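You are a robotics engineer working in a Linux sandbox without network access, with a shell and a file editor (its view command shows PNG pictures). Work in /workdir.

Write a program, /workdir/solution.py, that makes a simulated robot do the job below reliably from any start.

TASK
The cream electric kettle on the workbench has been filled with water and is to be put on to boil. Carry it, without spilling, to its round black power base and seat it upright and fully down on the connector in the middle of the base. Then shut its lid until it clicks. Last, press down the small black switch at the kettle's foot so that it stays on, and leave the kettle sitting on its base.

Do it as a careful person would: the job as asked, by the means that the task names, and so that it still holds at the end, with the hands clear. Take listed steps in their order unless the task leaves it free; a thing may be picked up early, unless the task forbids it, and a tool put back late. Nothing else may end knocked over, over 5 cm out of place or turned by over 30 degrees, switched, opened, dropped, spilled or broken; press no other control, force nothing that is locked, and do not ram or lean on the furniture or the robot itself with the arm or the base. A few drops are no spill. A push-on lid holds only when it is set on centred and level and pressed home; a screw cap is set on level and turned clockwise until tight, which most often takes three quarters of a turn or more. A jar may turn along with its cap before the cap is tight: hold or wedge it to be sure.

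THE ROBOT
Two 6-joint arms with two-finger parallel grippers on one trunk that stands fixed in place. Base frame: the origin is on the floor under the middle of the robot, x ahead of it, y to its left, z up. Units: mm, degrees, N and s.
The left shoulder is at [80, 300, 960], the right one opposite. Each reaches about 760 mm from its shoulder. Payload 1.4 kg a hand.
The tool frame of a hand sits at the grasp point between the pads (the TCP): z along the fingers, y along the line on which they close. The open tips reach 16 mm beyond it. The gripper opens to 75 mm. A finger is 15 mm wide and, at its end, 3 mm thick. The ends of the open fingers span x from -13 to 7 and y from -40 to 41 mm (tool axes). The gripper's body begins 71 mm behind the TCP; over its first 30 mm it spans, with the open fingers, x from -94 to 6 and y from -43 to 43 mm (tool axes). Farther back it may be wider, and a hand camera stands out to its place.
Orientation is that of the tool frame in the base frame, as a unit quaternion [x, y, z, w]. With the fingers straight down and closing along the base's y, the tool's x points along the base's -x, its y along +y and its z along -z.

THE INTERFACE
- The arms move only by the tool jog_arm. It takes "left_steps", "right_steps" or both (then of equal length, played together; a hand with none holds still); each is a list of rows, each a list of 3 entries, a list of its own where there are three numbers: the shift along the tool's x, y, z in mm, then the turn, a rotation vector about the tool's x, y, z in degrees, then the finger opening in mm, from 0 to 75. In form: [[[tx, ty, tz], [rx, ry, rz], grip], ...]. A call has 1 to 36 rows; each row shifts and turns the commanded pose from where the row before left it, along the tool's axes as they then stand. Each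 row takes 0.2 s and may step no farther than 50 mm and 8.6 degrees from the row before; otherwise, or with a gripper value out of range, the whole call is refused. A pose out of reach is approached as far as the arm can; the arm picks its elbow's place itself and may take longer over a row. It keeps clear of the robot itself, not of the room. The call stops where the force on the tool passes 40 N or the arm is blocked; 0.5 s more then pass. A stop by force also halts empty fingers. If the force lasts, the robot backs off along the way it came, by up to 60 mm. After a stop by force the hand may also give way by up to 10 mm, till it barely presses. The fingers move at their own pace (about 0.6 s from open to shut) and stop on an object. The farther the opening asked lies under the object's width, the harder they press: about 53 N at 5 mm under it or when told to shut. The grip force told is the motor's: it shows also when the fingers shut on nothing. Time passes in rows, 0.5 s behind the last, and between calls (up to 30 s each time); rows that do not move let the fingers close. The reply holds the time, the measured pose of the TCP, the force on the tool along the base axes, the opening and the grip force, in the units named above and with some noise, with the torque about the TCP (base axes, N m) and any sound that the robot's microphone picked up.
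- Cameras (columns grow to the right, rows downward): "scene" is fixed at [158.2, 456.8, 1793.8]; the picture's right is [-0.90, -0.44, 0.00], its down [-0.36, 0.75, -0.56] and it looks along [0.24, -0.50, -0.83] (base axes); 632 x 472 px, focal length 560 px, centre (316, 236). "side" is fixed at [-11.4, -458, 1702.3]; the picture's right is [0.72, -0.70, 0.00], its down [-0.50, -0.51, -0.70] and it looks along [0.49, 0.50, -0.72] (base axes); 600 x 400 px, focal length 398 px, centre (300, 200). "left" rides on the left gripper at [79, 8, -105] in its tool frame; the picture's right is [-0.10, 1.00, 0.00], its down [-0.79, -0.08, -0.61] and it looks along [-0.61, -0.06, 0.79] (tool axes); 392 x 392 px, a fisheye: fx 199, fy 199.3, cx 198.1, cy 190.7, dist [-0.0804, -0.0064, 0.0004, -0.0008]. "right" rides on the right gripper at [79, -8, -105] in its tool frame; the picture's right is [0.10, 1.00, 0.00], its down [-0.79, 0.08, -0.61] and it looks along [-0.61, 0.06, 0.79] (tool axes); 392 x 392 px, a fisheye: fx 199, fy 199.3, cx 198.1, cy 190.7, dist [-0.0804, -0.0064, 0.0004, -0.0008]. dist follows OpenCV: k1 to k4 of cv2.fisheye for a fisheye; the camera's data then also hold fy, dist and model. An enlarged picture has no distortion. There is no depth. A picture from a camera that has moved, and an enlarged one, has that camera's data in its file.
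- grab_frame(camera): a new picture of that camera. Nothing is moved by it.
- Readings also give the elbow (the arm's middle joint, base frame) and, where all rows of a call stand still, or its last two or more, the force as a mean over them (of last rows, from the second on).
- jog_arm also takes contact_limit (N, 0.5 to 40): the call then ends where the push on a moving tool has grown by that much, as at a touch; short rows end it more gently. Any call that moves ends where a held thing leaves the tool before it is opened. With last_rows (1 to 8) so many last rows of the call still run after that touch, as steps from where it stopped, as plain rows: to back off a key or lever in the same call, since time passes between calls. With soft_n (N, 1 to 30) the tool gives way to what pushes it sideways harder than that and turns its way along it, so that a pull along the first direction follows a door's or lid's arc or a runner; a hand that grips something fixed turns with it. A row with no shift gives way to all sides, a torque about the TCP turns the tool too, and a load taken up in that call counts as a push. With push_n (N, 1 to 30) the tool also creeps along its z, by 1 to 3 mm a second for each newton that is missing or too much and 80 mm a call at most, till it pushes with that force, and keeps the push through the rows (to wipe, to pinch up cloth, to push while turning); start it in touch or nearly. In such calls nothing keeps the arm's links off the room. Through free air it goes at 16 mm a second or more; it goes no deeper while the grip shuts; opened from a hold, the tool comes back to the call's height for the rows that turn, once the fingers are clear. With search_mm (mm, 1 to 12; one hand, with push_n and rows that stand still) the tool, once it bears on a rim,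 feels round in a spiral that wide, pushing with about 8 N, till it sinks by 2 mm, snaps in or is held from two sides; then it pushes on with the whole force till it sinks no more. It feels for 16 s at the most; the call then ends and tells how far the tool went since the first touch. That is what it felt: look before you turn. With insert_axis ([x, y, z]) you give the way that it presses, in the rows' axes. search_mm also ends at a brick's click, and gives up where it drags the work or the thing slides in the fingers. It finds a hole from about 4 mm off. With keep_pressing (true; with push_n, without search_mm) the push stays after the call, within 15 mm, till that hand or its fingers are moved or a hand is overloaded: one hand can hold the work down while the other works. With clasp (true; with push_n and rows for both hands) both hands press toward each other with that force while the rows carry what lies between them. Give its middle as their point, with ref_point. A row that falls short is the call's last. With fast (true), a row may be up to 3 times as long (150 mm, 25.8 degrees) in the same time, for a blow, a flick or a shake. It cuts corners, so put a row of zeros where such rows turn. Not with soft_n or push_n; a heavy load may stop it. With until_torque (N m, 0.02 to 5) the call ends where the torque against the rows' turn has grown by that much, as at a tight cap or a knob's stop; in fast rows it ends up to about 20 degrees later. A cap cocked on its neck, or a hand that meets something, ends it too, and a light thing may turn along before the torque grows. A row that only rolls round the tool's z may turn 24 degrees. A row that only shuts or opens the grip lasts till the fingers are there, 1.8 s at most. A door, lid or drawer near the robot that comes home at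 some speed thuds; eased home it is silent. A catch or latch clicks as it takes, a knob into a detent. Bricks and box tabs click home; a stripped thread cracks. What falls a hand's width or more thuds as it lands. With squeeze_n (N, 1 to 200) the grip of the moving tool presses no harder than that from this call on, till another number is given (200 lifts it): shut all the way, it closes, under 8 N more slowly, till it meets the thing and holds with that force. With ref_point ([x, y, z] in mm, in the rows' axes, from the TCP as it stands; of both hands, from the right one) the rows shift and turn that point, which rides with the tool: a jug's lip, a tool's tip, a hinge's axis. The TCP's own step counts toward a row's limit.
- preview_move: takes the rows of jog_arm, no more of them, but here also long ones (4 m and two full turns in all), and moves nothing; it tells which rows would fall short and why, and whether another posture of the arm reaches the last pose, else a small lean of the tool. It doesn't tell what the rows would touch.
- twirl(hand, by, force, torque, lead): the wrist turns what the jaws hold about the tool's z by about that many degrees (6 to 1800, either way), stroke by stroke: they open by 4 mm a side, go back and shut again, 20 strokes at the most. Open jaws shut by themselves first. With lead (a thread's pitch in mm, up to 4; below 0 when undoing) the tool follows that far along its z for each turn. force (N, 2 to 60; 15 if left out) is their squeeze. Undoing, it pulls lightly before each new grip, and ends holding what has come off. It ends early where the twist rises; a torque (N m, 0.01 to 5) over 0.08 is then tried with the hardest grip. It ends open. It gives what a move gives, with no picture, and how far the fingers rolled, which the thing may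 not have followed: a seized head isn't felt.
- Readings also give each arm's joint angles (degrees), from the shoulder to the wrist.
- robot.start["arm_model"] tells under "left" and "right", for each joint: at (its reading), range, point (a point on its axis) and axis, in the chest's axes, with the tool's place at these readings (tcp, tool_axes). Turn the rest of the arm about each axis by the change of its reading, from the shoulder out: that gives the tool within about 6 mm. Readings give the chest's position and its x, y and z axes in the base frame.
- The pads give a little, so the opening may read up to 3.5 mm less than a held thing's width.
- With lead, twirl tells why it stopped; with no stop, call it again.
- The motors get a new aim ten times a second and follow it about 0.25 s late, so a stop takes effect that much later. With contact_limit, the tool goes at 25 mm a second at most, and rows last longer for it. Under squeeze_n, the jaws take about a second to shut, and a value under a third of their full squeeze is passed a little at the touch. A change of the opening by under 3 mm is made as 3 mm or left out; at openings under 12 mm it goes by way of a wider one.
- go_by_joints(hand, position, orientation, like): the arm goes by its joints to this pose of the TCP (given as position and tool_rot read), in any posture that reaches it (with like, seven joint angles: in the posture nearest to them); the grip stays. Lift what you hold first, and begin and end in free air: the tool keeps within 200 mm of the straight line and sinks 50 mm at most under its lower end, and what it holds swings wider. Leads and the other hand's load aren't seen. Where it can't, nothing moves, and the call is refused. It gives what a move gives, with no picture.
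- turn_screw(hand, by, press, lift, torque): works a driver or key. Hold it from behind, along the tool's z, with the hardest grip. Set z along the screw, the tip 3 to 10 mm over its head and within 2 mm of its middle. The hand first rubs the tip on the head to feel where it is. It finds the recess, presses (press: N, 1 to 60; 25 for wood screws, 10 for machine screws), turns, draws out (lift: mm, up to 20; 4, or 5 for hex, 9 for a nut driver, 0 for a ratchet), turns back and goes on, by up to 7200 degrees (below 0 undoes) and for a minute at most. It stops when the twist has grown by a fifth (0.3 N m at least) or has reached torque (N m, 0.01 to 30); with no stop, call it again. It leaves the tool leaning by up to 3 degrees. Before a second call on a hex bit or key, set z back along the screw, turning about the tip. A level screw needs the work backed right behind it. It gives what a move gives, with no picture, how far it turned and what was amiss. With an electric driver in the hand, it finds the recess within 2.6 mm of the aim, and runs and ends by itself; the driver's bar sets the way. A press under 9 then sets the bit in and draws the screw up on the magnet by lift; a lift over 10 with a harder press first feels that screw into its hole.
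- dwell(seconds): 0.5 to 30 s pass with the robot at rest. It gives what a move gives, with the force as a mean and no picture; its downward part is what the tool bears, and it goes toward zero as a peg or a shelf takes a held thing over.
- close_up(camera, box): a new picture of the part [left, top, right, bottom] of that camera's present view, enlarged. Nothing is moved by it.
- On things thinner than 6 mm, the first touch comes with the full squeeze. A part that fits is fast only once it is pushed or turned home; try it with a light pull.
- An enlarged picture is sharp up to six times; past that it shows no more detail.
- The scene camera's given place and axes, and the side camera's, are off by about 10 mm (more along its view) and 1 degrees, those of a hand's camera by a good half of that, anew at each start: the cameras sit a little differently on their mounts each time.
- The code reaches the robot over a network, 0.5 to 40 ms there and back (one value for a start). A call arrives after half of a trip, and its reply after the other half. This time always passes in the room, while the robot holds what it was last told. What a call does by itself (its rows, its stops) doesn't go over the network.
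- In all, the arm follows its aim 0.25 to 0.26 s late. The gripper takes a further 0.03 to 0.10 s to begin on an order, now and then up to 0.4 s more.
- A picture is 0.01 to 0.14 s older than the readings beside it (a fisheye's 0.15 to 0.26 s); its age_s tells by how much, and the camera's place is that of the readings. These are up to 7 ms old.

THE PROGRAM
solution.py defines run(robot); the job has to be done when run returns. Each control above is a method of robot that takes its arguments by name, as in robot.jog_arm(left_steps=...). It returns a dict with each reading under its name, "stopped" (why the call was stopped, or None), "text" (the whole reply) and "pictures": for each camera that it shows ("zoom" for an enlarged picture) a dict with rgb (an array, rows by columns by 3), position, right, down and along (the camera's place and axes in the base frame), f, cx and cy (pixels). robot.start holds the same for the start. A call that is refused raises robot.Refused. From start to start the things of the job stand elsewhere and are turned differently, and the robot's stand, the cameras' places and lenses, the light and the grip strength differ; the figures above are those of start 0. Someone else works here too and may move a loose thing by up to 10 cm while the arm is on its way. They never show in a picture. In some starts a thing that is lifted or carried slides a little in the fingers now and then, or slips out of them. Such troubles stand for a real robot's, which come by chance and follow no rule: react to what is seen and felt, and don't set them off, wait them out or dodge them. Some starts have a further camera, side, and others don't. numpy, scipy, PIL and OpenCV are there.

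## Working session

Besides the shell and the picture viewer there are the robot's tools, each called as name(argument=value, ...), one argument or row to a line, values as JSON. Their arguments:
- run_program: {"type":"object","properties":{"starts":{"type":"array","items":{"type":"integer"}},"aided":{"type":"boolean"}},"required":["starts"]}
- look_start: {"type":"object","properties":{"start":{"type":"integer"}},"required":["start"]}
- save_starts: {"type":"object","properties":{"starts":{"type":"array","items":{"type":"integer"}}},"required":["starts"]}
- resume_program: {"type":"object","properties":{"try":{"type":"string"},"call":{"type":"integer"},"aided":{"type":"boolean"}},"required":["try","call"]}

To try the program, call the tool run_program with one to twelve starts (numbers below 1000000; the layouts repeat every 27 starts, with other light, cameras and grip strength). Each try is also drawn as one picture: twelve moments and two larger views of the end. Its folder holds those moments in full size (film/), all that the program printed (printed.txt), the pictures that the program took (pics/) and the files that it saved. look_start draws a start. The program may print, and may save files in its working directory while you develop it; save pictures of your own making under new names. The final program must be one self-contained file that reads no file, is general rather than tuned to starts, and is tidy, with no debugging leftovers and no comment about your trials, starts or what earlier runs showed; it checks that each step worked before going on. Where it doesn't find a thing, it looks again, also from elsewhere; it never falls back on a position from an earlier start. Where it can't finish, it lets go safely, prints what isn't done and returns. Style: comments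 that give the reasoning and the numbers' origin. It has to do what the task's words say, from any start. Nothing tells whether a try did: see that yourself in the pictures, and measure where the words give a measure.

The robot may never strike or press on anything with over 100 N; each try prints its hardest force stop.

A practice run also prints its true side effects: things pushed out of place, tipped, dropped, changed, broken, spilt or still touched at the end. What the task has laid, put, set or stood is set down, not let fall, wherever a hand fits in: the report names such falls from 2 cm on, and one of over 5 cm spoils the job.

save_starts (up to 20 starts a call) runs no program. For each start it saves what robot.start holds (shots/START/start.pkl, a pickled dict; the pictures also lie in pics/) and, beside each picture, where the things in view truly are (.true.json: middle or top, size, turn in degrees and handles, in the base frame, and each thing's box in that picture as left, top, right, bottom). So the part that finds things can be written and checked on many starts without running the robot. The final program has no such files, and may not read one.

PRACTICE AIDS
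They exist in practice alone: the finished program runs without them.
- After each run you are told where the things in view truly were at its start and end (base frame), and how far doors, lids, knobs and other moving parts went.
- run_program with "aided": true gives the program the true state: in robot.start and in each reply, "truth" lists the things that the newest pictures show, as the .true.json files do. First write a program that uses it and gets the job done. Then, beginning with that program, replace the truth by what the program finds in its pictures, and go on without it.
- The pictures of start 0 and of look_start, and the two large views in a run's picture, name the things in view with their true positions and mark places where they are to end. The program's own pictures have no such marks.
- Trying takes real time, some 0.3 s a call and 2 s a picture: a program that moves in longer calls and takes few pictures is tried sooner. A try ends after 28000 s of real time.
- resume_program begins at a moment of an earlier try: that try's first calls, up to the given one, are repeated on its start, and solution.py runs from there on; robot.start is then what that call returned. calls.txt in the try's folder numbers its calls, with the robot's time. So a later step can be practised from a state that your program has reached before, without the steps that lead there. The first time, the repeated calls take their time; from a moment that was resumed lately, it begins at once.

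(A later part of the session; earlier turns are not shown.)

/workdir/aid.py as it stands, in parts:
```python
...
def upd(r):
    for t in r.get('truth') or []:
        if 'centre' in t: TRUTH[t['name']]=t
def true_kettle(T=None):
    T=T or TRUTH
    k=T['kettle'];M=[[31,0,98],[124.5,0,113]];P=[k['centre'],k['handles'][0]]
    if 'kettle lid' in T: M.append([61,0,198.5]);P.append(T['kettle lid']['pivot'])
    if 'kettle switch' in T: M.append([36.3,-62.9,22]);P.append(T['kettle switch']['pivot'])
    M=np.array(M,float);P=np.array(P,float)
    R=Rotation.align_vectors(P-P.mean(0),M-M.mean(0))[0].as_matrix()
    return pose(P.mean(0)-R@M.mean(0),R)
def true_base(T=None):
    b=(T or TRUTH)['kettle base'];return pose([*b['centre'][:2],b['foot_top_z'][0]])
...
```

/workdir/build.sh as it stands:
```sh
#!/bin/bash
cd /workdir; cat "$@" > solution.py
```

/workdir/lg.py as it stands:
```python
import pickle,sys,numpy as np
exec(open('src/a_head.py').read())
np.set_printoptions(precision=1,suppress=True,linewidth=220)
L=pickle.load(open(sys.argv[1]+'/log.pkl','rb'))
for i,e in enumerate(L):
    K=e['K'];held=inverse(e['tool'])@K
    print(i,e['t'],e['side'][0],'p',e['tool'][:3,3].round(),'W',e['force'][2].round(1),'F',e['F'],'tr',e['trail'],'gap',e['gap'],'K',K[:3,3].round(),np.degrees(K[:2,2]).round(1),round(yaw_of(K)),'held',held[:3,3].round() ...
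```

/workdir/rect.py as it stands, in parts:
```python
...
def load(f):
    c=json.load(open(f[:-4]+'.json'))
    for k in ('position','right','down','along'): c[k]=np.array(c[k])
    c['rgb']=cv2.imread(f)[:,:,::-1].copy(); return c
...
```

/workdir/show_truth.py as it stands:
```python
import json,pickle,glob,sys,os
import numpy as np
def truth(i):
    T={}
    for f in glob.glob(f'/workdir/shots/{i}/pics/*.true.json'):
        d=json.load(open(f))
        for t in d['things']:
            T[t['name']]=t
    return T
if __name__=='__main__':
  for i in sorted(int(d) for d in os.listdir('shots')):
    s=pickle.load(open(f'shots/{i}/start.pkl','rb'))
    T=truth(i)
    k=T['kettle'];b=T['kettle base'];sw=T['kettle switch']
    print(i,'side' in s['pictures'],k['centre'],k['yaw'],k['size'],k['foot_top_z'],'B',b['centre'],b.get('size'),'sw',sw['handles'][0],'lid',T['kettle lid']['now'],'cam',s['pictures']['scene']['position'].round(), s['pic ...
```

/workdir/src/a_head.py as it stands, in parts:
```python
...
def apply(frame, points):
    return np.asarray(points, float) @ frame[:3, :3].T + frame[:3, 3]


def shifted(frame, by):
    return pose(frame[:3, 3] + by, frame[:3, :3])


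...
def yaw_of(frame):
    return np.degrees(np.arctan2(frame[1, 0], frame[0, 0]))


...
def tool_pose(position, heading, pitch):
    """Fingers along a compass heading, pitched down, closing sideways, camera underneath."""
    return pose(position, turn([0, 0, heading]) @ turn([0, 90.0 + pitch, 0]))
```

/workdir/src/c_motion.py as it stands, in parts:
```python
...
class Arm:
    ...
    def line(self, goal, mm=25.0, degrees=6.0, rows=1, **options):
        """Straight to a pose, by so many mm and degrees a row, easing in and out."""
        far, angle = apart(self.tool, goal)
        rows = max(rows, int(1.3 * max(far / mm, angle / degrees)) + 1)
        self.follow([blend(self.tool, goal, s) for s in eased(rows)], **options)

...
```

View /workdir/runs/010_start9/film.png

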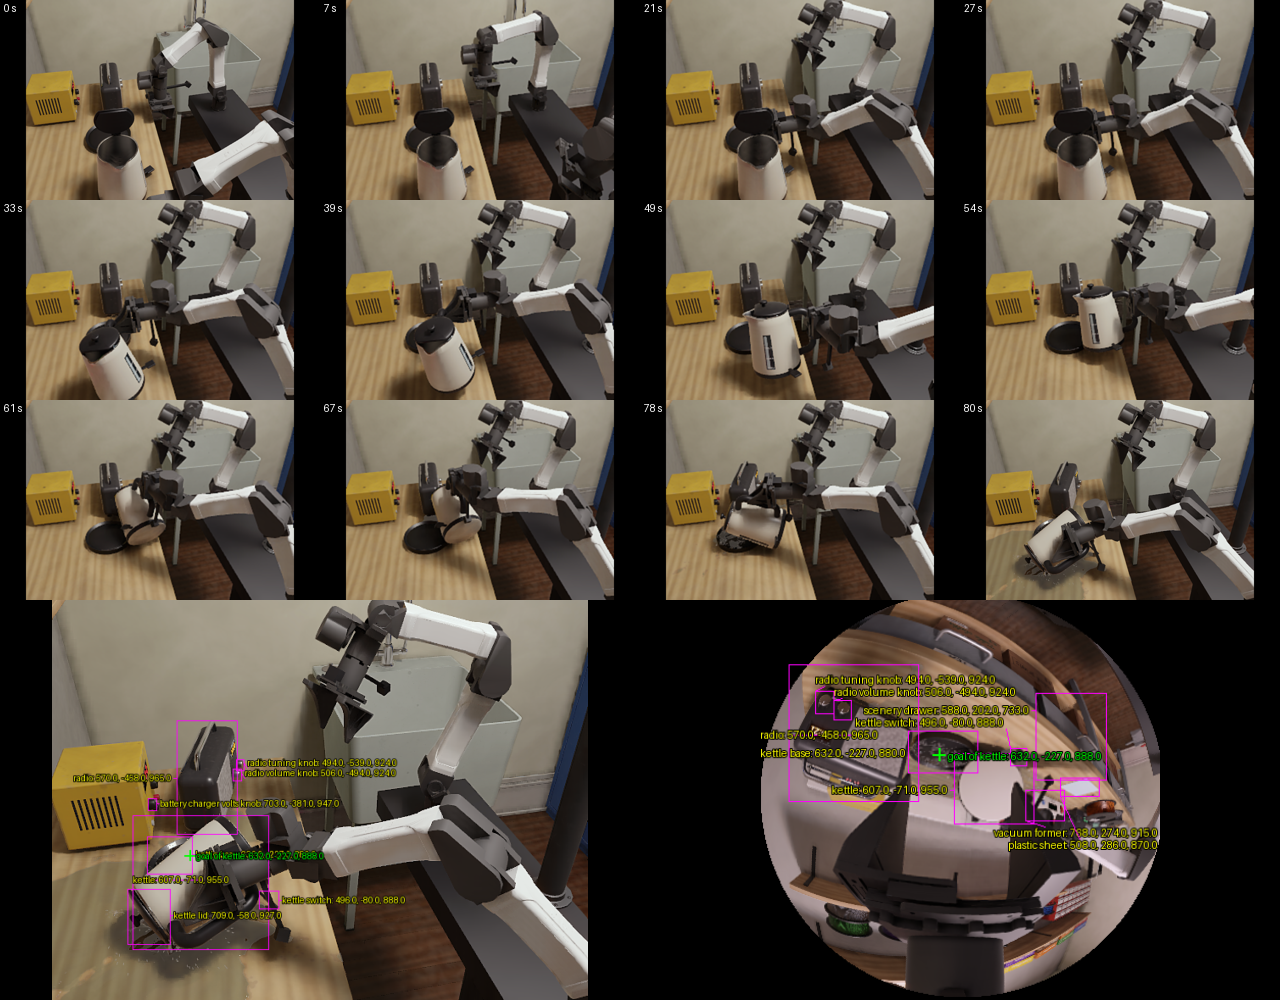

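```bash
cd /workdir && python3 lg.py runs/010_start0 | cut -c1-220 | sed -n '7,60p'; grep -n "finger_force" -r runs/010_start9/calls.txt | head -3; head -c 1500 runs/010_start9/calls.txt
```

```text
6 16.7 l p [445. -42. 980.] W 0.0 F [0.1, 0.3, 0.4] tr [ 0.3  0.5  0.5 -1.   0.4 -0.5] gap 51.9 K [514.  93. 863.] [-0. -0.] -84 held [109. 126.  93.]
7 19.3 l p [544. -30. 973.] W 0.0 F [-3.1, 4.1, 0.8] tr [-0.2  0.7 -0.9  1.4 -0.3  0.3] gap 51.9 K [514.  93. 863.] [-0. -0.] -84 held [111. 125.  -9.]
8 20.2 l p [544. -29. 972.] W 0.0 F [-2.8, 3.0, 0.8] tr [-0.2  0.5 -0.5  0.8 -0.2  0.4] gap 51.9 K [514.  93. 863.] [-0. -0.] -84 held [110. 125.  -6.]
9 21.6 l p [545. -36. 970.] W 0.0 F [-2.9, 2.9, -0.2] tr [-0.2  0.2 -0.5  1.   0.9 -4.1] gap 19.9 K [514.  94. 868.] [ 1.  -4.2] -84 held [ 92. 140.  -9.]
10 23.9 l p [546. -35. 974.] W 8.0 F [-0.6, 0.3, -8.3] tr [ 0.  -0.5 -0.2  0.8 -0.7 -1.3] gap 19.9 K [513.  94. 867.] [ 0.8 -3.2] -83 held [ 94. 142.  -9.]
11 25.3 l p [546. -35. 974.] W 10.0 F [1.0, -0.6, -10.0] tr [ 0.1 -0.5 -0.3  1.  -0.3 -0.9] gap 19.9 K [513.  94. 867.] [ 0.9 -3.4] -84 held [ 95. 142.  -9.]
12 26.6 l p [546. -35. 974.] W 12.0 F [-0.1, 1.7, -11.6] tr [ 0.1 -0.5 -0.2  0.6 -0.3 -0.5] gap 19.9 K [513.  95. 868.] [ 1.2 -3.9] -84 held [ 96. 142.  -9.]
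13 27.9 l p [546. -35. 974.] W 13.5 F [-0.5, -0.6, -12.4] tr [ 0.1 -0.4 -0.2  0.3  0.1  0.2] gap 19.9 K [513.  97. 869.] [ 1.6 -4.6] -84 held [ 96. 141.  -9.]
14 29.3 l p [546. -34. 974.] W 15.0 F [1.7, -0.4, -15.0] tr [ 0.1 -0.4 -0.3  0.4  0.1  1.3] gap 19.9 K [513.  98. 871.] [ 1.6 -5.4] -84 held [ 97. 141.  -9.]
15 30.6 l p [545. -34. 975.] W 16.5 F [0.7, 0.0, -15.4] tr [ 0.  -0.4 -0.2  0.3 -0.1  2.7] gap 19.9 K [514. 101. 874.] [ 1.6 -6.7] -84 held [ 97. 141.  -9.]
16 31.9 l p [546. -33. 980.] W 18.0 F [0.6, -0.4, -16.2] tr [ 0.1 -0.1 -0.1  1.1  0.2  3.8] gap 19.9 K [515. 102. 879.] [ 1.  -7.1] -85 held [ 97. 141.  -9.]
17 33.3 l p [546. -33. 987.] W 19.5 F [0.6, 1.2, -17.1] tr [ 0.1  0.4 -0.   1.7  0.6  4.9] gap 19.9 K [517. 102. 886.] [ 0.3 -7.2] -84 held [ 97. 140.  -9.]
18 35.8 l p [ 546.  -37. 1021.] W 14.0 F [-0.7, 0.6, -15.9] tr [ 0.1 -1.8 -0.8 -0.  -0.3  1.8] gap 19.5 K [512.  99. 917.] [ 4.6 -7.1] -87 held [101. 141.  -9.]
19 37.4 l p [ 545.  -37. 1041.] W 14.0 F [-0.2, -0.7, -17.3] tr [ 0.1 -1.4 -0.7 -0.9  1.   1.7] gap 19.5 K [513.  94. 929.] [ 3.4 -4.4] -87 held [102. 142. -10.]
20 38.9 l p [ 538.  -74. 1064.] W 14.0 F [-3.3, 4.7, -14.6] tr [ 0.   0.7 -0.4  0.1  0.   0.9] gap 19.5 K [518.  59. 952.] [ 2.3 -4.4] -92 held [102. 142. -10.]
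21 40.2 l p [ 539.  -72. 1041.] W 14.0 F [-0.8, -0.5, -11.0] tr [-0.2  0.8  0.9 -1.5 -0.   1.4] gap 19.5 K [517.  58. 929.] [ 3.  -4.2] -92 held [102. 140. -11.]
22 41.4 l p [ 539.  -72. 1055.] W 14.0 F [-0.7, 2.5, -17.3] tr [-0.2 -1.7 -0.8  0.4  0.1  1.2] gap 19.5 K [517.  60. 942.] [ 3.1 -4.9] -92 held [104. 140. -11.]
23 44.1 l p [ 470.  -65. 1070.] W 14.0 F [5.5, -5.3, -13.0] tr [-0.4 -1.2  1.1  0.2 -0.   1.1] gap 19.5 K [514.  60. 949.] [ 1.4 -3.5] -121 held [111. 140. -16.]
24 45.5 l p [ 470.  -64. 1037.] W 14.0 F [0.1, -1.1, -11.0] tr [-0.3  0.6  1.  -0.1  0.2  1.1] gap 19.5 K [512.  64. 919.] [ 3.  -4.8] -122 held [109. 141. -16.]
25 46.6 l p [ 472.  -62. 1060.] W 14.0 F [0.5, -0.8, -17.3] tr [-0.2 -1.3 -1.1  1.5  0.9  1.7] gap 19.5 K [515.  64. 941.] [ 2.3 -4.6] -122 held [111. 140. -15.]
26 50.3 l p [ 400.    8. 1068.] W 14.0 F [0.6, -0.8, -18.5] tr [-0.4 -0.6 -0.8  2.7 -0.9  1.5] gap 19.5 K [515.  69. 946.] [ 1.  -2.5] -166 held [117. 133. -17.]
27 51.7 l p [ 397.    9. 1040.] W 14.0 F [-0.5, 0.2, -10.5] tr [-0.2  0.9  0.6  1.7 -0.9  2.3] gap 19.5 K [511.  69. 918.] [ 1.7 -2.9] -166 held [115. 135. -18.]
28 52.8 l p [ 398.    8. 1060.] W 14.0 F [-0.2, -0.3, -18.8] tr [ 0.  -0.5 -0.8  2.8 -0.2  2.4] gap 19.5 K [511.  70. 936.] [ 2.3 -2.9] -166 held [116. 135. -18.]
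29 55.7 l p [ 356. -112. 1063.] W 14.0 F [-3.9, 5.0, -14.8] tr [ 0.1  1.1 -0.6  1.7  0.2  2.5] gap 19.1 K [473. -48. 935.] [ 1.7 -5.5] -169 held [119. 139. -21.]
30 57.1 l p [ 358. -113. 1039.] W 14.0 F [0.8, 0.0, -10.7] tr [0.  0.9 1.1 1.  0.2 2.2] gap 19.1 K [472. -47. 911.] [ 2.8 -6.1] -169 held [120. 138. -21.]
31 58.2 l p [ 360. -114. 1055.] W 14.0 F [1.8, -0.2, -17.7] tr [ 0.1 -1.4 -0.3  2.3  0.2  1.8] gap 19.1 K [474. -47. 926.] [ 2.4 -6.4] -169 held [121. 138. -21.]
32 61.0 l p [ 437. -191. 1063.] W 14.0 F [-6.0, 7.2, -15.7] tr [ 0.1  1.4 -0.8  3.2  0.   2.4] gap 19.1 K [ 554. -126.  932.] [ 2.1 -5.7] -169 held [122. 139. -20.]
33 62.1 l p [ 435. -192. 1035.] W 14.0 F [4.5, -5.5, -11.4] tr [ 0.   1.2  1.   1.1 -0.5  1.7] gap 19.1 K [ 550. -127.  904.] [ 3.2 -6.4] -169 held [122. 139. -20.]
34 63.4 l p [ 438. -194. 1058.] W 14.0 F [1.0, -0.1, -15.0] tr [ 0.  -1.4 -0.3  2.3  0.2  1.9] gap 19.1 K [ 553. -128.  927.] [ 2.4 -6.5] -169 held [124. 139. -21.]
35 65.2 l p [ 476. -221. 1061.] W 14.0 F [-7.8, 7.7, -16.4] tr [-0.3  1.5 -1.   2.7 -0.2  2.3] gap 19.1 K [ 590. -159.  929.] [ 2.2 -6. ] -169 held [124. 137. -18.]
36 66.3 l p [ 478. -220. 1041.] W 14.0 F [2.8, -2.1, -7.5] tr [-0.2  1.8  0.8  1.1 -0.1  1.7] gap 19.1 K [ 592. -157.  910.] [ 2.3 -6.1] -168 held [122. 137. -19.]
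37 67.7 l p [ 477. -224. 1061.] W 14.0 F [-1.1, 1.0, -15.9] tr [ 0.  -0.9 -0.4  2.8 -0.3  1.9] gap 19.1 K [ 594. -160.  928.] [ 1.9 -5.7] -169 held [125. 139. -20.]
38 70.8 l p [ 487. -214. 1047.] W 14.0 F [-5.6, 7.8, -14.2] tr [ 0.2  1.2 -0.7  1.2  0.9  2. ] gap 19.1 K [552. -90. 924.] [ 4.7 -8.1] -135 held [115. 145. -15.]
39 71.7 l p [ 488. -213. 1041.] W 14.0 F [1.9, -0.4, -10.9] tr [ 0.2  1.5  0.9 -0.4  1.1  1.4] gap 19.1 K [553. -91. 917.] [ 3.6 -6.7] -134 held [115. 145. -16.]
40 73.1 l p [ 490. -213. 1054.] W 14.0 F [6.0, -8.4, -15.6] tr [ 0.3 -1.2 -0.9  1.   1.2  1.2] gap 19.1 K [554. -92. 928.] [ 3.7 -7.1] -134 held [117. 144. -16.]
41 76.4 l p [ 596. -112. 1058.] W 14.0 F [-5.6, 5.9, -14.8] tr [-0.2  1.2 -0.8  0.2  1.1  1.8] gap 19.1 K [592.  22. 941.] [ 6.6 -5.7] -105 held [109. 140. -15.]
42 77.5 l p [ 594. -114. 1036.] W 14.0 F [0.8, 0.2, -11.8] tr [ 0.   1.2  0.2 -0.2  0.8  1.2] gap 19.1 K [591.  22. 918.] [ 6.5 -5.4] -105 held [109. 143. -14.]
43 78.9 l p [ 597. -114. 1059.] W 14.0 F [0.1, -1.3, -16.3] tr [-0.1 -1.4 -0.6  0.6  0.4  1.1] gap 19.1 K [594.  19. 938.] [ 6.3 -5.4] -105 held [111. 140. -15.]
44 81.0 l p [ 539.  -72. 1060.] W 14.0 F [7.0, -7.4, -11.9] tr [ 0.3 -1.4  0.8 -1.5  1.   1.7] gap 19.1 K [516.  63. 946.] [ 6.5 -5.2] -95 held [105. 143. -11.]
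45 82.2 l p [ 539.  -73. 1045.] W 14.0 F [1.0, 0.7, -10.8] tr [ 0.1  1.   1.1 -0.7  0.8  1.1] gap 19.1 K [517.  60. 929.] [ 5.3 -3.9] -94 held [104. 143. -11.]
46 83.3 l p [ 539.  -70. 1052.] W 14.0 F [-0.6, 0.1, -18.3] tr [-0.1 -1.8 -1.1 -0.2 -0.1  1.4] gap 19.1 K [513.  64. 939.] [ 6.8 -5.5] -95 held [106. 142. -13.]
47 87.0 l p [542. -38. 984.] W 14.0 F [-1.0, -1.0, -8.1] tr [-0.5  1.9  0.9  0.3  1.   1.9] gap 19.1 K [509.  89. 870.] [ 4.6 -3.3] -89 held [101. 141. -12.]
48 89.4 l p [542. -39. 984.] W 0.0 F [-0.8, -0.7, -2.5] tr [-0.1 -0.3 -0.1  0.8 -0.7 -1.3] gap 19.1 K [509.  87. 869.] [ 4.1 -1.5] -89 held [ 99. 143. -12.]
1 2.0 s jog_arm
2 4.7 s jog_arm
3 6.6 s jog_arm
4 9.4 s jog_arm
5 9.4 s close_up
6 9.4 s close_up
7 9.5 s grab_frame
8 9.5 s grab_frame
9 14.6 s jog_arm
10 16.0 s jog_arm
11 16.9 s jog_arm
12 16.9 s grab_frame
13 19.5 s jog_arm
14 19.5 s grab_frame
15 21.0 s jog_arm
16 23.4 s jog_arm
17 24.7 s jog_arm
18 26.0 s jog_arm
19 27.3 s jog_arm
20 28.7 s jog_arm
21 30.0 s jog_arm
22 31.3 s jog_arm
23 33.5 s jog_arm
24 35.0 s jog_arm
25 35.9 s jog_arm
26 37.5 s jog_arm
27 38.6 s jog_arm
28 39.7 s jog_arm
29 42.5 s jog_arm
30 43.8 s jog_arm
31 45.1 s jog_arm
32 48.9 s jog_arm
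33 50.2 s jog_arm
34 51.3 s jog_arm
35 54.3 s jog_arm
36 55.4 s jog_arm
37 56.5 s jog_arm
38 59.3 s jog_arm
39 61.0 s jog_arm
40 62.3 s jog_arm
41 64.1 s jog_arm
42 65.6 s jog_arm
43 66.9 s jog_arm
44 70.1 s jog_arm
45 71.8 s jog_arm
46 73.1 s jog_arm
47 76.5 s jog_arm
48 78.4 s jog_arm
49 79.9 s jog_arm
```

```bash
cd /workdir && python3 lg.py runs/010_start23 | cut -c1-220 | sed -n '7,60p' | awk 'NR<14 || NR%3==0'
```

```text
6 16.9 l p [469. -54. 980.] W 0.0 F [-1.3, 3.4, 1.5] tr [ 0.2  0.3 -0.3  0.6  0.   0.6] gap 52.0 K [545.  74. 863.] [0.  0.2] -87 held [110. 123.  93.]
7 19.5 l p [566. -51. 971.] W 0.0 F [-5.9, 4.3, 1.2] tr [-0.6  0.5 -0.4  0.6 -0.9  0.1] gap 52.0 K [545.  74. 864.] [0.  0.1] -87 held [109. 125.  -4.]
8 20.4 l p [567. -52. 972.] W 0.0 F [-3.8, 1.0, -0.7] tr [-0.8 -0.2 -0.5  0.4 -1.   0.4] gap 52.0 K [545.  74. 864.] [-0.1 -0.1] -86 held [109. 127.  -6.]
9 21.4 l p [567. -52. 972.] W 0.0 F [-4.2, 0.8, -0.8] tr [-1.  -0.3 -0.5 -0.9 -1.2  0.1] gap 52.0 K [545.  74. 864.] [-0.1 -0.1] -86 held [109. 127.  -6.]
10 22.3 l p [568. -52. 972.] W 0.0 F [-4.7, 1.5, -1.4] tr [-1.2 -0.2 -0.5 -1.  -0.8 -0. ] gap 51.9 K [546.  74. 864.] [-0.1 -0.1] -86 held [109. 127.  -6.]
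11 23.3 l p [568. -51. 972.] W 0.0 F [-4.6, -0.3, -0.5] tr [-1.3 -0.3 -0.5 -0.8  0.1  0. ] gap 51.9 K [546.  74. 864.] [-0.1 -0.1] -86 held [109. 127.  -6.]
12 24.8 l p [570. -51. 972.] W 0.0 F [-4.5, -0.2, 0.5] tr [-0.9 -0.3 -0.7 -0.3  0.3 -2.3] gap 19.6 K [545.  74. 864.] [0.1 0. ] -85 held [104. 131. -10.]
13 27.2 l p [570. -52. 976.] W 8.0 F [-2.3, 1.9, -8.3] tr [-0.1 -0.6 -0.2  1.1 -0.2  0.1] gap 19.6 K [545.  74. 864.] [ 0.  -0.1] -85 held [106. 132.  -9.]
14 28.5 l p [570. -51. 976.] W 10.0 F [0.4, -0.6, -10.1] tr [-0.1 -0.7  0.   0.8 -0.4  0.2] gap 19.6 K [545.  74. 864.] [ 0.3 -0. ] -85 held [107. 132.  -9.]
15 29.9 l p [570. -51. 977.] W 12.0 F [0.1, -0.5, -11.5] tr [-0.1 -0.5 -0.2  0.9  0.   0.4] gap 19.6 K [547.  73. 864.] [ 0.  -0.1] -85 held [108. 131.  -9.]
16 31.2 l p [570. -51. 977.] W 13.5 F [-1.5, 0.5, -12.2] tr [-0.1 -0.5 -0.2  0.8 -0.   1. ] gap 19.6 K [546.  75. 864.] [ 0.3 -0.6] -85 held [109. 131.  -9.]
17 32.5 l p [570. -51. 978.] W 15.0 F [1.0, -1.3, -13.9] tr [-0.1 -0.5 -0.1  0.8  0.1  1.8] gap 19.6 K [547.  76. 866.] [ 0.1 -1.4] -85 held [110. 131.  -8.]
18 33.9 l p [570. -50. 978.] W 16.5 F [4.8, -4.4, -16.9] tr [-0.1 -0.3 -0.2  0.6  0.2  2.4] gap 19.6 K [545.  78. 867.] [ 0.8 -2. ] -85 held [111. 131. -10.]
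20 36.6 l p [573. -50. 994.] W 19.5 F [0.1, 0.1, -19.0] tr [-0.   0.3  0.7  2.   0.9  5.1] gap 19.6 K [552.  79. 883.] [-1.1 -2.6] -86 held [111. 130.  -9.]
23 42.0 l p [ 537.  -62. 1066.] W 14.0 F [5.0, -5.6, -12.6] tr [ 0.1 -1.2  0.5 -0.6  0.5  0.9] gap 19.6 K [524.  64. 949.] [0.3 0.6] -90 held [110. 132.  -9.]
26 47.2 l p [ 473.  -54. 1074.] W 14.0 F [10.2, -9.2, -13.3] tr [-0.4 -1.3  1.1  0.6 -0.1  1.1] gap 19.6 K [515.  65. 950.] [1.6 2.3] -119 held [118. 130. -20.]
29 53.6 l p [ 404.   16. 1068.] W 14.0 F [-9.6, 2.5, -14.7] tr [-0.3  1.3 -0.6  3.  -0.9  1.8] gap 19.4 K [509.  77. 946.] [5.  0.4] -165 held [121. 119. -27.]
32 59.2 l p [ 362. -105. 1062.] W 14.0 F [-5.5, 4.7, -14.2] tr [ 0.1  1.2 -0.7  2.   0.1  2.5] gap 19.4 K [469. -40. 935.] [ 5.9 -1.2] -166 held [125. 124. -30.]
35 64.3 l p [ 442. -186. 1066.] W 14.0 F [-5.5, 7.3, -14.6] tr [ 0.1  1.3 -0.8  3.4 -0.1  2.1] gap 19.4 K [ 551. -118.  935.] [ 5.7 -1.2] -166 held [128. 127. -32.]
38 68.5 l p [ 481. -215. 1064.] W 14.0 F [-8.8, 7.1, -16.7] tr [-0.3  1.4 -0.7  3.  -0.3  1.8] gap 19.4 K [ 588. -151.  932.] [ 6.5 -1.7] -167 held [129. 124. -29.]
41 74.1 l p [ 486. -207. 1048.] W 14.0 F [-2.4, 5.6, -14.2] tr [ 0.   0.8 -0.3  1.4  0.5  2.1] gap 19.4 K [548. -87. 923.] [ 6.  -2.5] -132 held [123. 135. -22.]
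44 79.5 l p [ 590. -106. 1061.] W 14.0 F [-11.1, 10.5, -17.3] tr [-0.3  1.  -0.6  0.4  0.7  2.1] gap 19.4 K [592.  23. 941.] [ 3.3 -0.4] -101 held [116. 131. -14.]
47 84.2 l p [ 534.  -64. 1060.] W 14.0 F [7.0, -6.3, -13.5] tr [ 0.2 -1.5  0.7 -0.9  0.9  2. ] gap 19.2 K [518.  65. 942.] [ 3.7 -0.7] -92 held [114. 133. -11.]
50 90.4 l p [569. -50. 986.] W 14.0 F [-6.0, 4.7, -11.5] tr [-0.4  2.  -0.8 -0.9  1.   1.9] gap 19.2 K [544.  71. 867.] [1.9 1.1] -87 held [112. 130. -11.]
```

```bash
cd /workdir && cat > sn.py <<'E'
import pickle,sys,cv2,numpy as np
out=sys.argv[1];H=int(sys.argv[2]);ims=[]
for a in sys.argv[3:]:
    f,c=a.split(':');p=pickle.load(open(f,'rb'))['pics'][c];im=p['rgb'][:,:,::-1]
    im=cv2.resize(im,(int(im.shape[1]*H/im.shape[0]),H),interpolation=cv2.INTER_CUBIC);ims.append((255*(im/255.)**0.7).astype(np.uint8))
cv2.imwrite(out,np.hstack(ims))
E
python3 sn.py v/a.png 640 runs/010_start9/snap_in.pkl:left runs/010_start0/snap_in.pkl:left runs/010_start23/snap_in.pkl:left; ls v | head -50
```

```text
a.png
m1.png
m2.png
m3.png
m4.png
z.png
```

View /workdir/v/a.png

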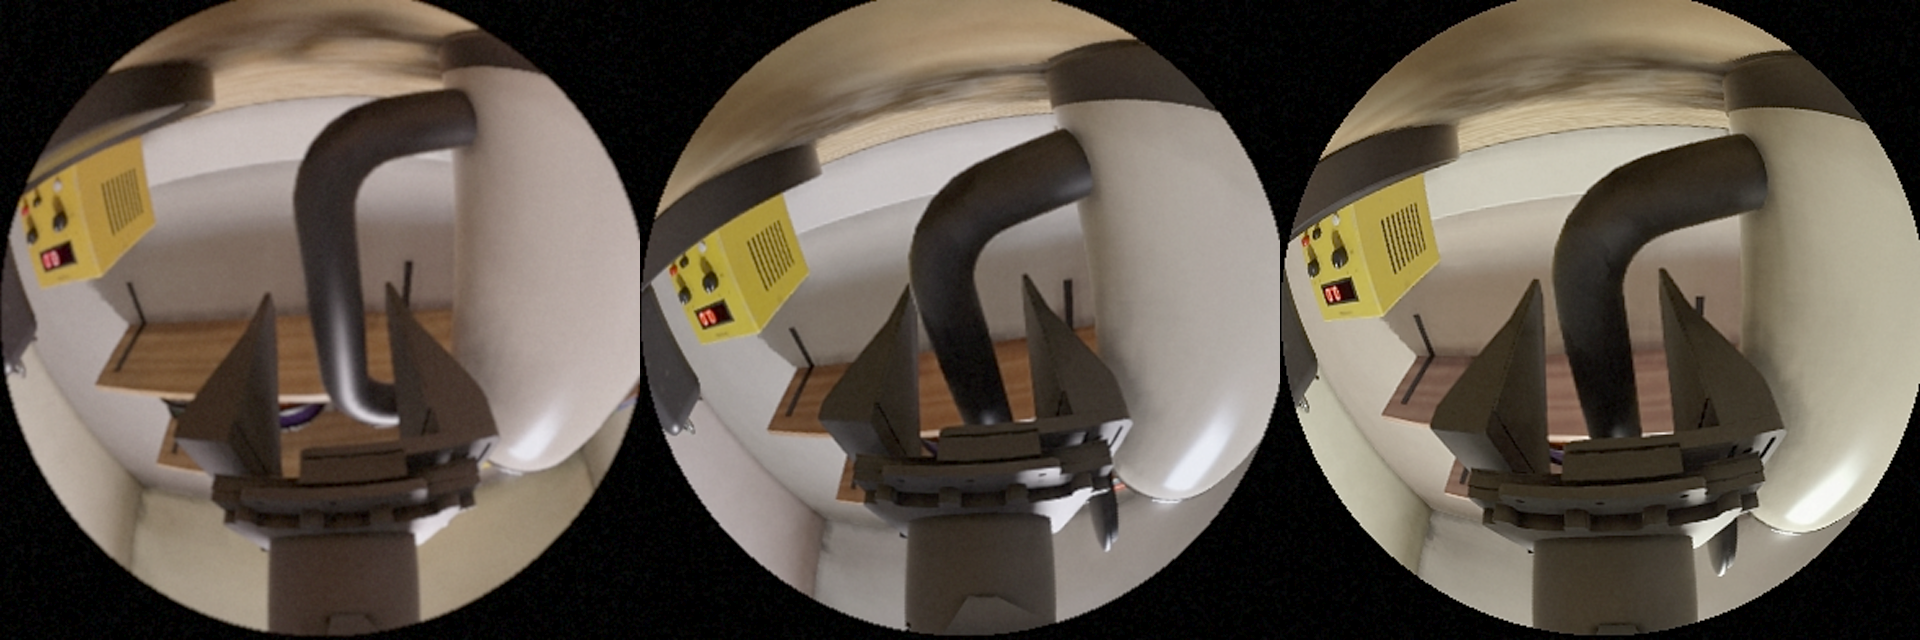

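```bash
cd /workdir && python3 sn.py v/a.png 760 runs/010_start9/snap_survey.pkl:scene runs/010_start9/snap_survey.pkl:side; python3 sn.py v/b.png 600 runs/010_start9/snap_survey.pkl:left runs/010_start9/snap_survey.pkl:right runs/010_start9/snap_pre.pkl:left; python3 -c "
import pickle
d=pickle.load(open('runs/010_start9/snap_survey.pkl','rb'))
for k,p in d['pics'].items(): print(k,{a:(b if a!='rgb' else b.shape) for a,b in p.items()})
for k in ('kettle','kettle base','kettle lid','kettle switch'): print(d['truth'][k])
"; tail -12 runs/009_start0/printed.txt | cut -c1-260; ls runs/009_start0
```

```text
scene {'position': array([ 594.6,  658.7, 1624.5]), 'right': array([-0.9663,  0.2573,  0.    ]), 'down': array([ 0.1487,  0.5583, -0.8162]), 'along': array([-0.21  , -0.7887, -0.5777]), 'f': 845.4, 'cx': 412.0, 'cy': 164.3, 'age_s': 0.103, 'rgb': (472, 632, 3)}
side {'position': array([ 747.5, 1249.4, 2060.6]), 'right': array([-0.9679,  0.2514,  0.    ]), 'down': array([ 0.1481,  0.5702, -0.808 ]), 'along': array([-0.2031, -0.7821, -0.5891]), 'f': 1115.7, 'cx': 408.6, 'cy': 134.0, 'age_s': 0.051, 'rgb': (400, 600, 3)}
left {'position': array([ 185.6,  389.7, 1139.2]), 'right': array([0.4906, 0.8693, 0.0612]), 'down': array([ 0.232 , -0.1979,  0.9524]), 'along': array([ 0.84  , -0.453 , -0.2987]), 'f': 199.0, 'cx': 198.1, 'cy': 190.7, 'fy': 199.3, 'dist': array([-0.0804, -0.0064,  0.0004, -0.0008]), 'model': 'fisheye', 'age_s': 0.233, 'rgb': (392, 392, 3)}
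right {'position': array([ 190. , -389.5, 1138.3]), 'right': array([-0.488 ,  0.8712, -0.0543]), 'down': array([0.2353, 0.1912, 0.9529]), 'along': array([ 0.8405,  0.4523, -0.2982]), 'f': 199.0, 'cx': 198.1, 'cy': 190.7, 'fy': 199.3, 'dist': array([-0.0804, -0.0064,  0.0004, -0.0008]), 'model': 'fisheye', 'age_s': 0.203, 'rgb': (392, 392, 3)}
{'name': 'kettle', 'centre': [562.0, 42.0, 967.0], 'size': [219.0, 156.0, 196.0], 'yaw': -93.0, 'tilt': 0, 'foot_top_z': [869.0, 1064.0], 'handles': [[557.0, -52.0, 982.0]]}
{'name': 'kettle base', 'centre': [586.0, -195.0, 880.0], 'size': [179.0, 179.0, 23.0], 'yaw': -8.0, 'tilt': 0, 'foot_top_z': [869.0, 892.0]}
{'name': 'kettle lid', 'centre': [561.0, 20.0, 1125.0], 'handles': [[560.0, -1.0, 1144.0]], 'moves': 'turns', 'axis': [1.0, -0.05, 0.0], 'pivot': [560.0, 12.0, 1067.0], 'now': 81.9, 'shut_open': [0.0, 82.0]}
{'name': 'kettle switch', 'centre': [464.0, 22.0, 891.0], 'handles': [[460.0, 20.0, 895.0]], 'moves': 'turns', 'axis': [0.46, -0.89, 0.0], 'pivot': [499.0, 40.0, 891.0], 'now': -0.0, 'shut_open': [0.0, 14.0]}
  File "solution.py", line 213, in line
    self.follow([blend(self.tool, goal, s) for s in eased(rows)], **options)
    ~~~~~~~~~~~^^^^^^^^^^^^^^^^^^^^^^^^^^^^^^^^^^^^^^^^^^^^^^^^^^^^^^^^^^^^^
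  File "solution.py", line 207, in follow
    self.track(path, **options)
    ~~~~~~~~~~^^^^^^^^^^^^^^^^^
  File "solution.py", line 192, in track
    self.send(commands)
    ~~~~~~~~~^^^^^^^^^^
  File "solution.py", line 174, in send
    raise Setback(f"{self.side} arm {reply['stopped']}")
<run_path>.Setback: left arm stopped in row 3 (left hand): the arm was blocked (hand on the other arm); the commanded pose is now the measured one
calls.txt
film
film.png
log.pkl
pics
printed.txt
snap_in.pkl
snap_over.pkl
snap_pre.pkl
snap_survey.pkl
solution.py
```

View /workdir/v/a.png

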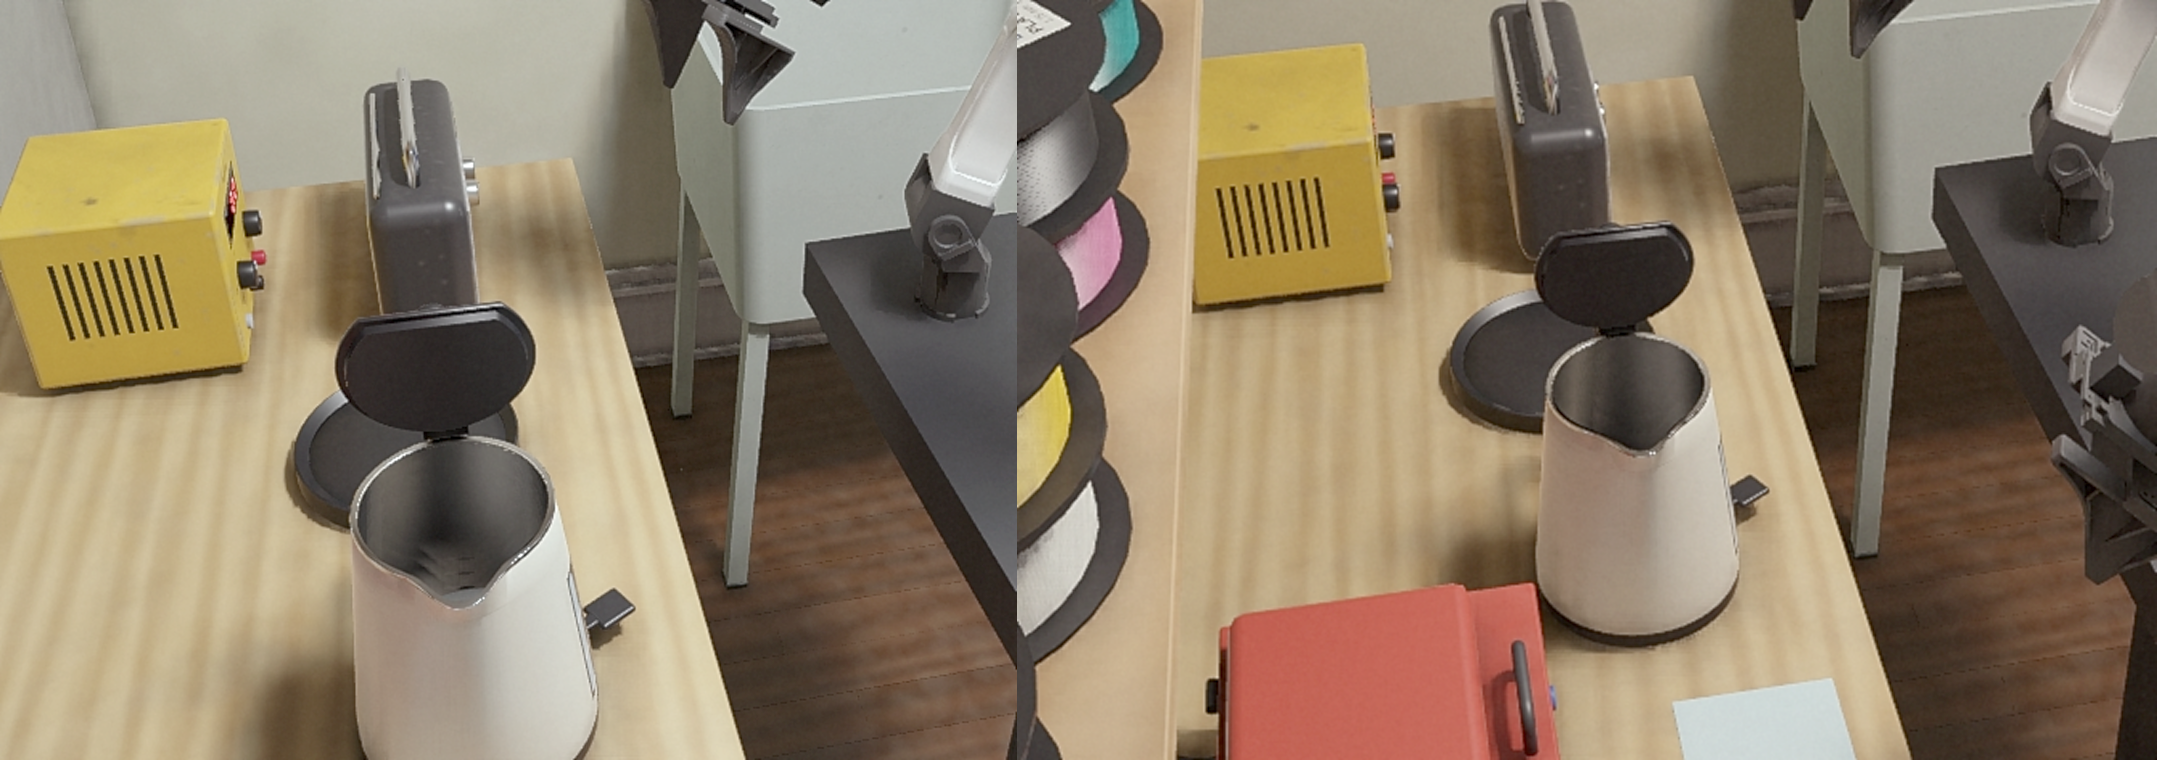

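View /workdir/v/b.png

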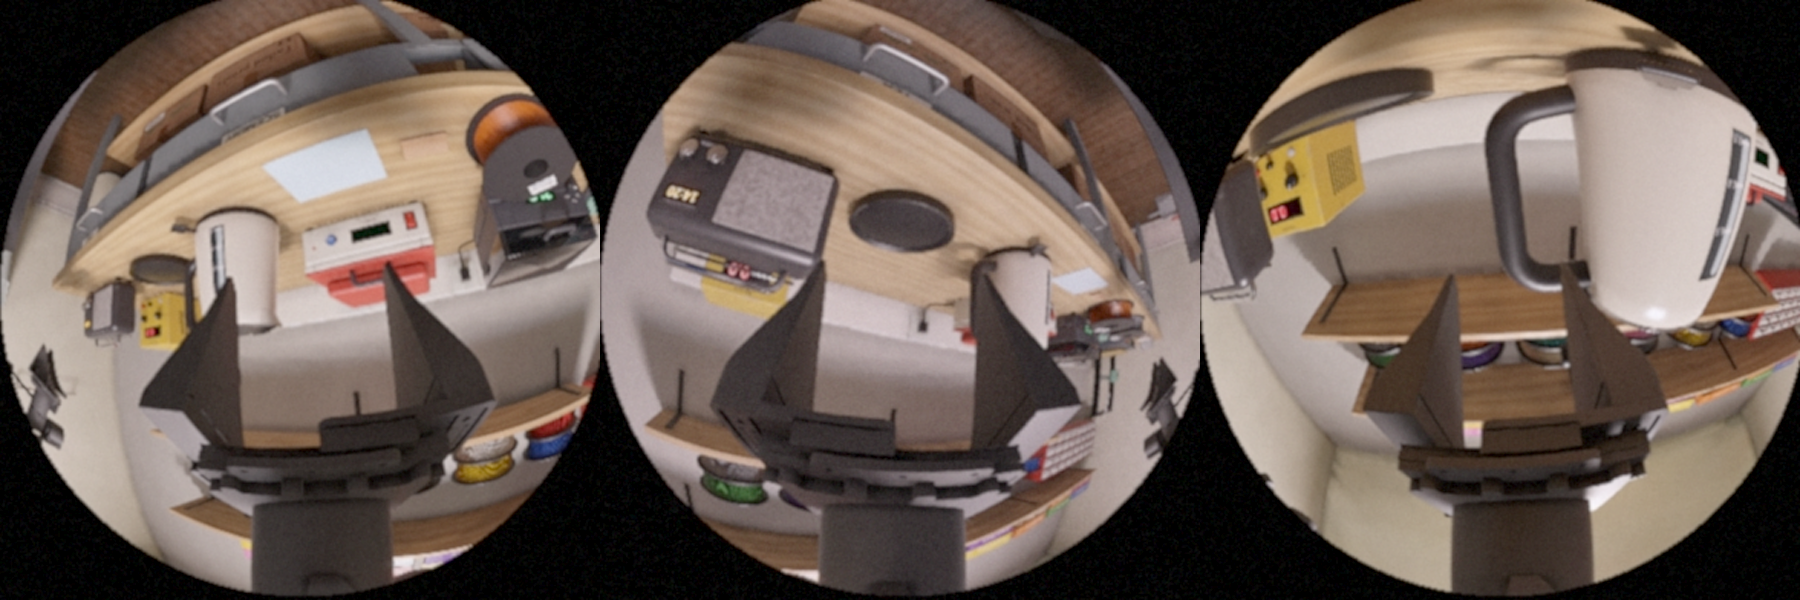

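```bash
cd /workdir && cat > col_job.py <<'E'
VERB[0]=0
def proj(c,P):
    d=P-c['position'];x=d@c['right'];y=d@c['down'];z=d@c['along']
    if c.get('model')=='fisheye':
        r=np.hypot(x,y)+1e-9;t=np.arctan2(r,z);k=c['dist'];t2=t*t
        s=t*(1+t2*(k[0]+t2*(k[1]+t2*(k[2]+t2*k[3]))))/r
        return np.stack([c['cx']+c['f']*x*s,c['cy']+c['fy']*y*s],-1)
    return np.stack([c['cx']+c['f']*x/z,c['cy']+c['f']*y/z],-1)
def shot(robot,cam,tag,targets):
    r=robot.grab_frame(camera=cam);upd(r);c=r['pictures'][cam];out={'full':c}
    for n,(p,rad) in targets.items():
        u=proj(c,np.array(p));h=c['f']*rad/np.linalg.norm(p-c['position']);H,W=c['rgb'].shape[:2]
        box=[int(max(0,u[0]-h)),int(max(0,u[1]-h)),int(min(W,u[0]+h)),int(min(H,u[1]+h))]
        try:
            z=robot.close_up(camera=cam,box=box)['pictures']['zoom'];out[n]=z;print(tag,n,box,z['rgb'].shape,z['f'],z['cx'],z['cy'],z['along']@c['along'])
        except robot.Refused as e: print(e)
    pickle.dump(dict(pics=out,truth=dict(TRUTH)),open(f'snap_{tag}.pkl','wb'))
def run(robot):
    upd(robot.start)
    L,R=Arm(robot,'left'),Arm(robot,'right')
    for a,s in ((L,1),(R,-1)):
        a.line(shifted(a.tool,[-20,0,110]))
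        a.line(tool_pose([300,s*280,1250],-s*25,40))
    K=true_kettle();B=true_base();k=lambda *p:apply(K,p)
    for cam in ('left','right','scene','side'): shot(robot,cam,'s_'+cam,dict(k=(k(20,0,150),220),b=(B[:3,3],130)))
    y=yaw_of(K)
    for a,s in ((L,1),(R,-1)):
        a.line(K@tool_pose([150,-s*170,300],s*100,35));shot(robot,a.side,'hi_'+a.side,dict(k=(k(20,0,150),220),l=(k(60,0,260),110)))
        a.line(K@tool_pose([130,-s*140,150],s*100,10));shot(robot,a.side,'lo_'+a.side,dict(k=(k(40,0,100),170),w=(k(55,-95,25),50)))
        a.line(K@tool_pose([150,-s*170,300],s*100,35))
        if s>0: a.line(tool_pose([300,s*280,1250],-s*25,40))
    R.line(tool_pose(B[:3,3]+[-110,0,130],0,45));shot(robot,'right','base',dict(b=(B[:3,3],120)))
    R.line(tool_pose(B[:3,3]+[-150,0,110],0,8));shot(robot,'right','base2',dict(b=(B[:3,3],120)))
E
./build.sh src/a_head.py src/c_motion.py aid.py col_job.py; python3 -c "
from show_truth import truth
for i in range(27):
    T=truth(i);print(i,T['kettle']['centre'][:2],T['kettle']['yaw'],T['kettle base']['centre'][:2],end=' | ')
"
```

```text
0 [517.0, 62.0] -84.0 [588.0, -180.0] | 1 [567.0, -5.0] 178.0 [597.0, -229.0] | 2 [636.0, 106.0] -93.0 [655.0, -137.0] | 3 [559.0, 81.0] -98.0 [678.0, -136.0] | 4 [589.0, 139.0] -84.0 [673.0, -84.0] | 5 [504.0, 143.0] -177.0 [610.0, -71.0] | 6 [572.0, 81.0] 177.0 [634.0, -167.0] | 7 [597.0, 53.0] 176.0 [676.0, -177.0] | 8 [590.0, 24.0] -94.0 [623.0, -227.0] | 9 [562.0, 42.0] -93.0 [586.0, -195.0] | 10 [622.0, 72.0] 177.0 [686.0, -153.0] | 11 [546.0, 32.0] -90.0 [596.0, -199.0] | 12 [462.0, 53.0] -30.0 [591.0, -224.0] | 13 [501.0, 41.0] -177.0 [585.0, -199.0] | 14 [455.0, 119.0] 179.0 [613.0, -96.0] | 15 [584.0, 60.0] -89.0 [606.0, -155.0] | 16 [592.0, 130.0] -159.0 [647.0, -75.0] | 17 [557.0,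 29.0] -90.0 [613.0, -220.0] | 18 [487.0, 19.0] -143.0 [500.0, -245.0] | 19 [570.0, 70.0] -87.0 [613.0, -172.0] | 20 [544.0, 72.0] -152.0 [592.0, -146.0] | 21 [574.0, 98.0] -90.0 [618.0, -158.0] | 22 [559.0, 36.0] -89.0 [624.0, -186.0] | 23 [547.0, 44.0] -87.0 [613.0, -208.0] | 24 [620.0, 99.0] -97.0 [650.0, -151.0] | 25 [528.0, 18.0] -86.0 [607.0, -225.0] | 26 [509.0, 40.0] -170.0 [529.0, -186.0] | 
```

run_program(
  starts=[13],
  aided=true,
)

```text
start 13: the program crashed; ended at 2 s after 1 calls; force stops 0; side effects: none; picture: runs/011_start13/film.png
truly, at the start (base frame, mm): kettle middle [501.0, 41.0, 952.0], turned -177.0 degrees; kettle base top [585.0, -199.0, 871.0], turned -175.0 degrees; kettle lid middle [479.0, 39.0, 1111.0], turned to 81.9 degrees (shut 0.0, open 82.0); kettle switch middle [472.0, 136.0, 877.0], turned to -0.0 degrees (shut 0.0, open 14.0); plastic sheet middle [497.0, 300.0, 856.0], turned -94.0 degrees; blister mould middle [509.0, 445.0, 858.0], turned -94.0 degrees; radio volume knob middle [456.0, -491.0, 910.0], turned to 0.0 degrees (shut 0.0, open 270.0); radio middle [512.0, -443.0, 951.0], turned -94.0 degrees; scenery drawer middle [574.0, 214.0, 719.0], slid to 0.0 (shut 0.0, open 330.0); vacuum former power switch middle [652.0, 378.0, 896.0], turned to -12.0 degrees (shut -12.0, open 12.0); radio tuning knob middle [453.0, -538.0, 910.0], turned to 0.0 degrees (shut 0.0, open 270.0); tea drawer middle [534.0, -315.0, 719.0], slid to 0.0 (shut 0.0, open 330.0); kettle base middle [585.0, -199.0, 866.0], turned 5.0 degrees; filament spool middle [531.0, 608.0, 887.0], turned 116.0 degrees; vacuum former middle [757.0, 280.0, 901.0], turned -94.0 degrees; battery charger volts knob middle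 [671.0, -373.0, 933.0], turned to 0.0 degrees (shut 0.0, open 270.0)
truly, at the end (base frame, mm): kettle middle [501.0, 41.0, 952.0], turned -177.0 degrees; kettle base top [585.0, -199.0, 871.0], turned -175.0 degrees; kettle lid middle [479.0, 39.0, 1111.0], turned to 81.9 degrees (shut 0.0, open 82.0); kettle switch middle [472.0, 136.0, 877.0], turned to -0.0 degrees (shut 0.0, open 14.0); plastic sheet middle [497.0, 300.0, 856.0], turned -94.0 degrees; blister mould middle [509.0, 445.0, 858.0], turned -94.0 degrees; radio volume knob middle [456.0, -491.0, 910.0], turned to 0.0 degrees (shut 0.0, open 270.0); radio middle [512.0, -443.0, 951.0], turned -94.0 degrees; radio tuning knob middle [453.0, -538.0, 910.0], turned to 0.0 degrees (shut 0.0, open 270.0); tea drawer middle [534.0, -315.0, 719.0], slid to 0.0 (shut 0.0, open 330.0); kettle base middle [585.0, -199.0, 866.0], turned 5.0 degrees; vacuum former power switch middle [652.0, 378.0, 896.0], turned to -12.0 degrees (shut -12.0, open 12.0); scenery drawer middle [574.0, 214.0, 719.0], slid to 0.0 (shut 0.0, open 330.0); filament spool middle [531.0, 608.0, 887.0], turned 116.0 degrees; battery charger volts knob middle [671.0, -373.0, 933.0], turned to 0.0 degrees (shut 0.0, open 270.0); vacuum former middle [757.0, 280.0, 901.0], turned -94.0 degrees
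truly, parts that move: kettle lid turns from 0 (shut) to 82 (open) degrees: 81.9 at the start, 81.9 to 81.9 on the way, 81.9 at the end; kettle switch turns from 0 (shut) to 14 (open) degrees: -0 at the start, -0 to -0 on the way, -0 at the end; radio volume knob turns from 0 (shut) to 270 (open) degrees: 0 at the start, 0 to 0 on the way, 0 at the end; scenery drawer slides from 0 (shut) to 330 (open) mm: 0 at the start, 0 to 0 on the way, 0 at the end; vacuum former power switch turns from -12 (shut) to 12 (open) degrees: -12 at the start, -12 to -12 on the way, -12 at the end; radio tuning knob turns from 0 (shut) to 270 (open) degrees: 0 at the start, 0 to 0 on the way, 0 at the end; tea drawer slides from 0 (shut) to 330 (open) mm: 0 at the start, 0 to 0 on the way, 0 at the end; battery charger volts knob turns from 0 (shut) to 270 (open) degrees: 0 at the start, 0 to 0 on the way, 0 at the end
Traceback (most recent call last):
  File "solution.py", line 280, in run
    a.line(tool_pose([300,s*280,1250],-s*25,40))
    ~~~~~~^^^^^^^^^^^^^^^^^^^^^^^^^^^^^^^^^^^^^^
  File "solution.py", line 213, in line
    self.follow([blend(self.tool, goal, s) for s in eased(rows)], **options)
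    ~~~~~~~~~~~^^^^^^^^^^^^^^^^^^^^^^^^^^^^^^^^^^^^^^^^^^^^^^^^^^^^^^^^^^^^^
  File "solution.py", line 205, in follow
    raise Setback(f"{self.side} arm cannot reach {goal[:3, 3].round()}")
<run_path>.Setback: left arm cannot reach [ 315.  284. 1201.]
```

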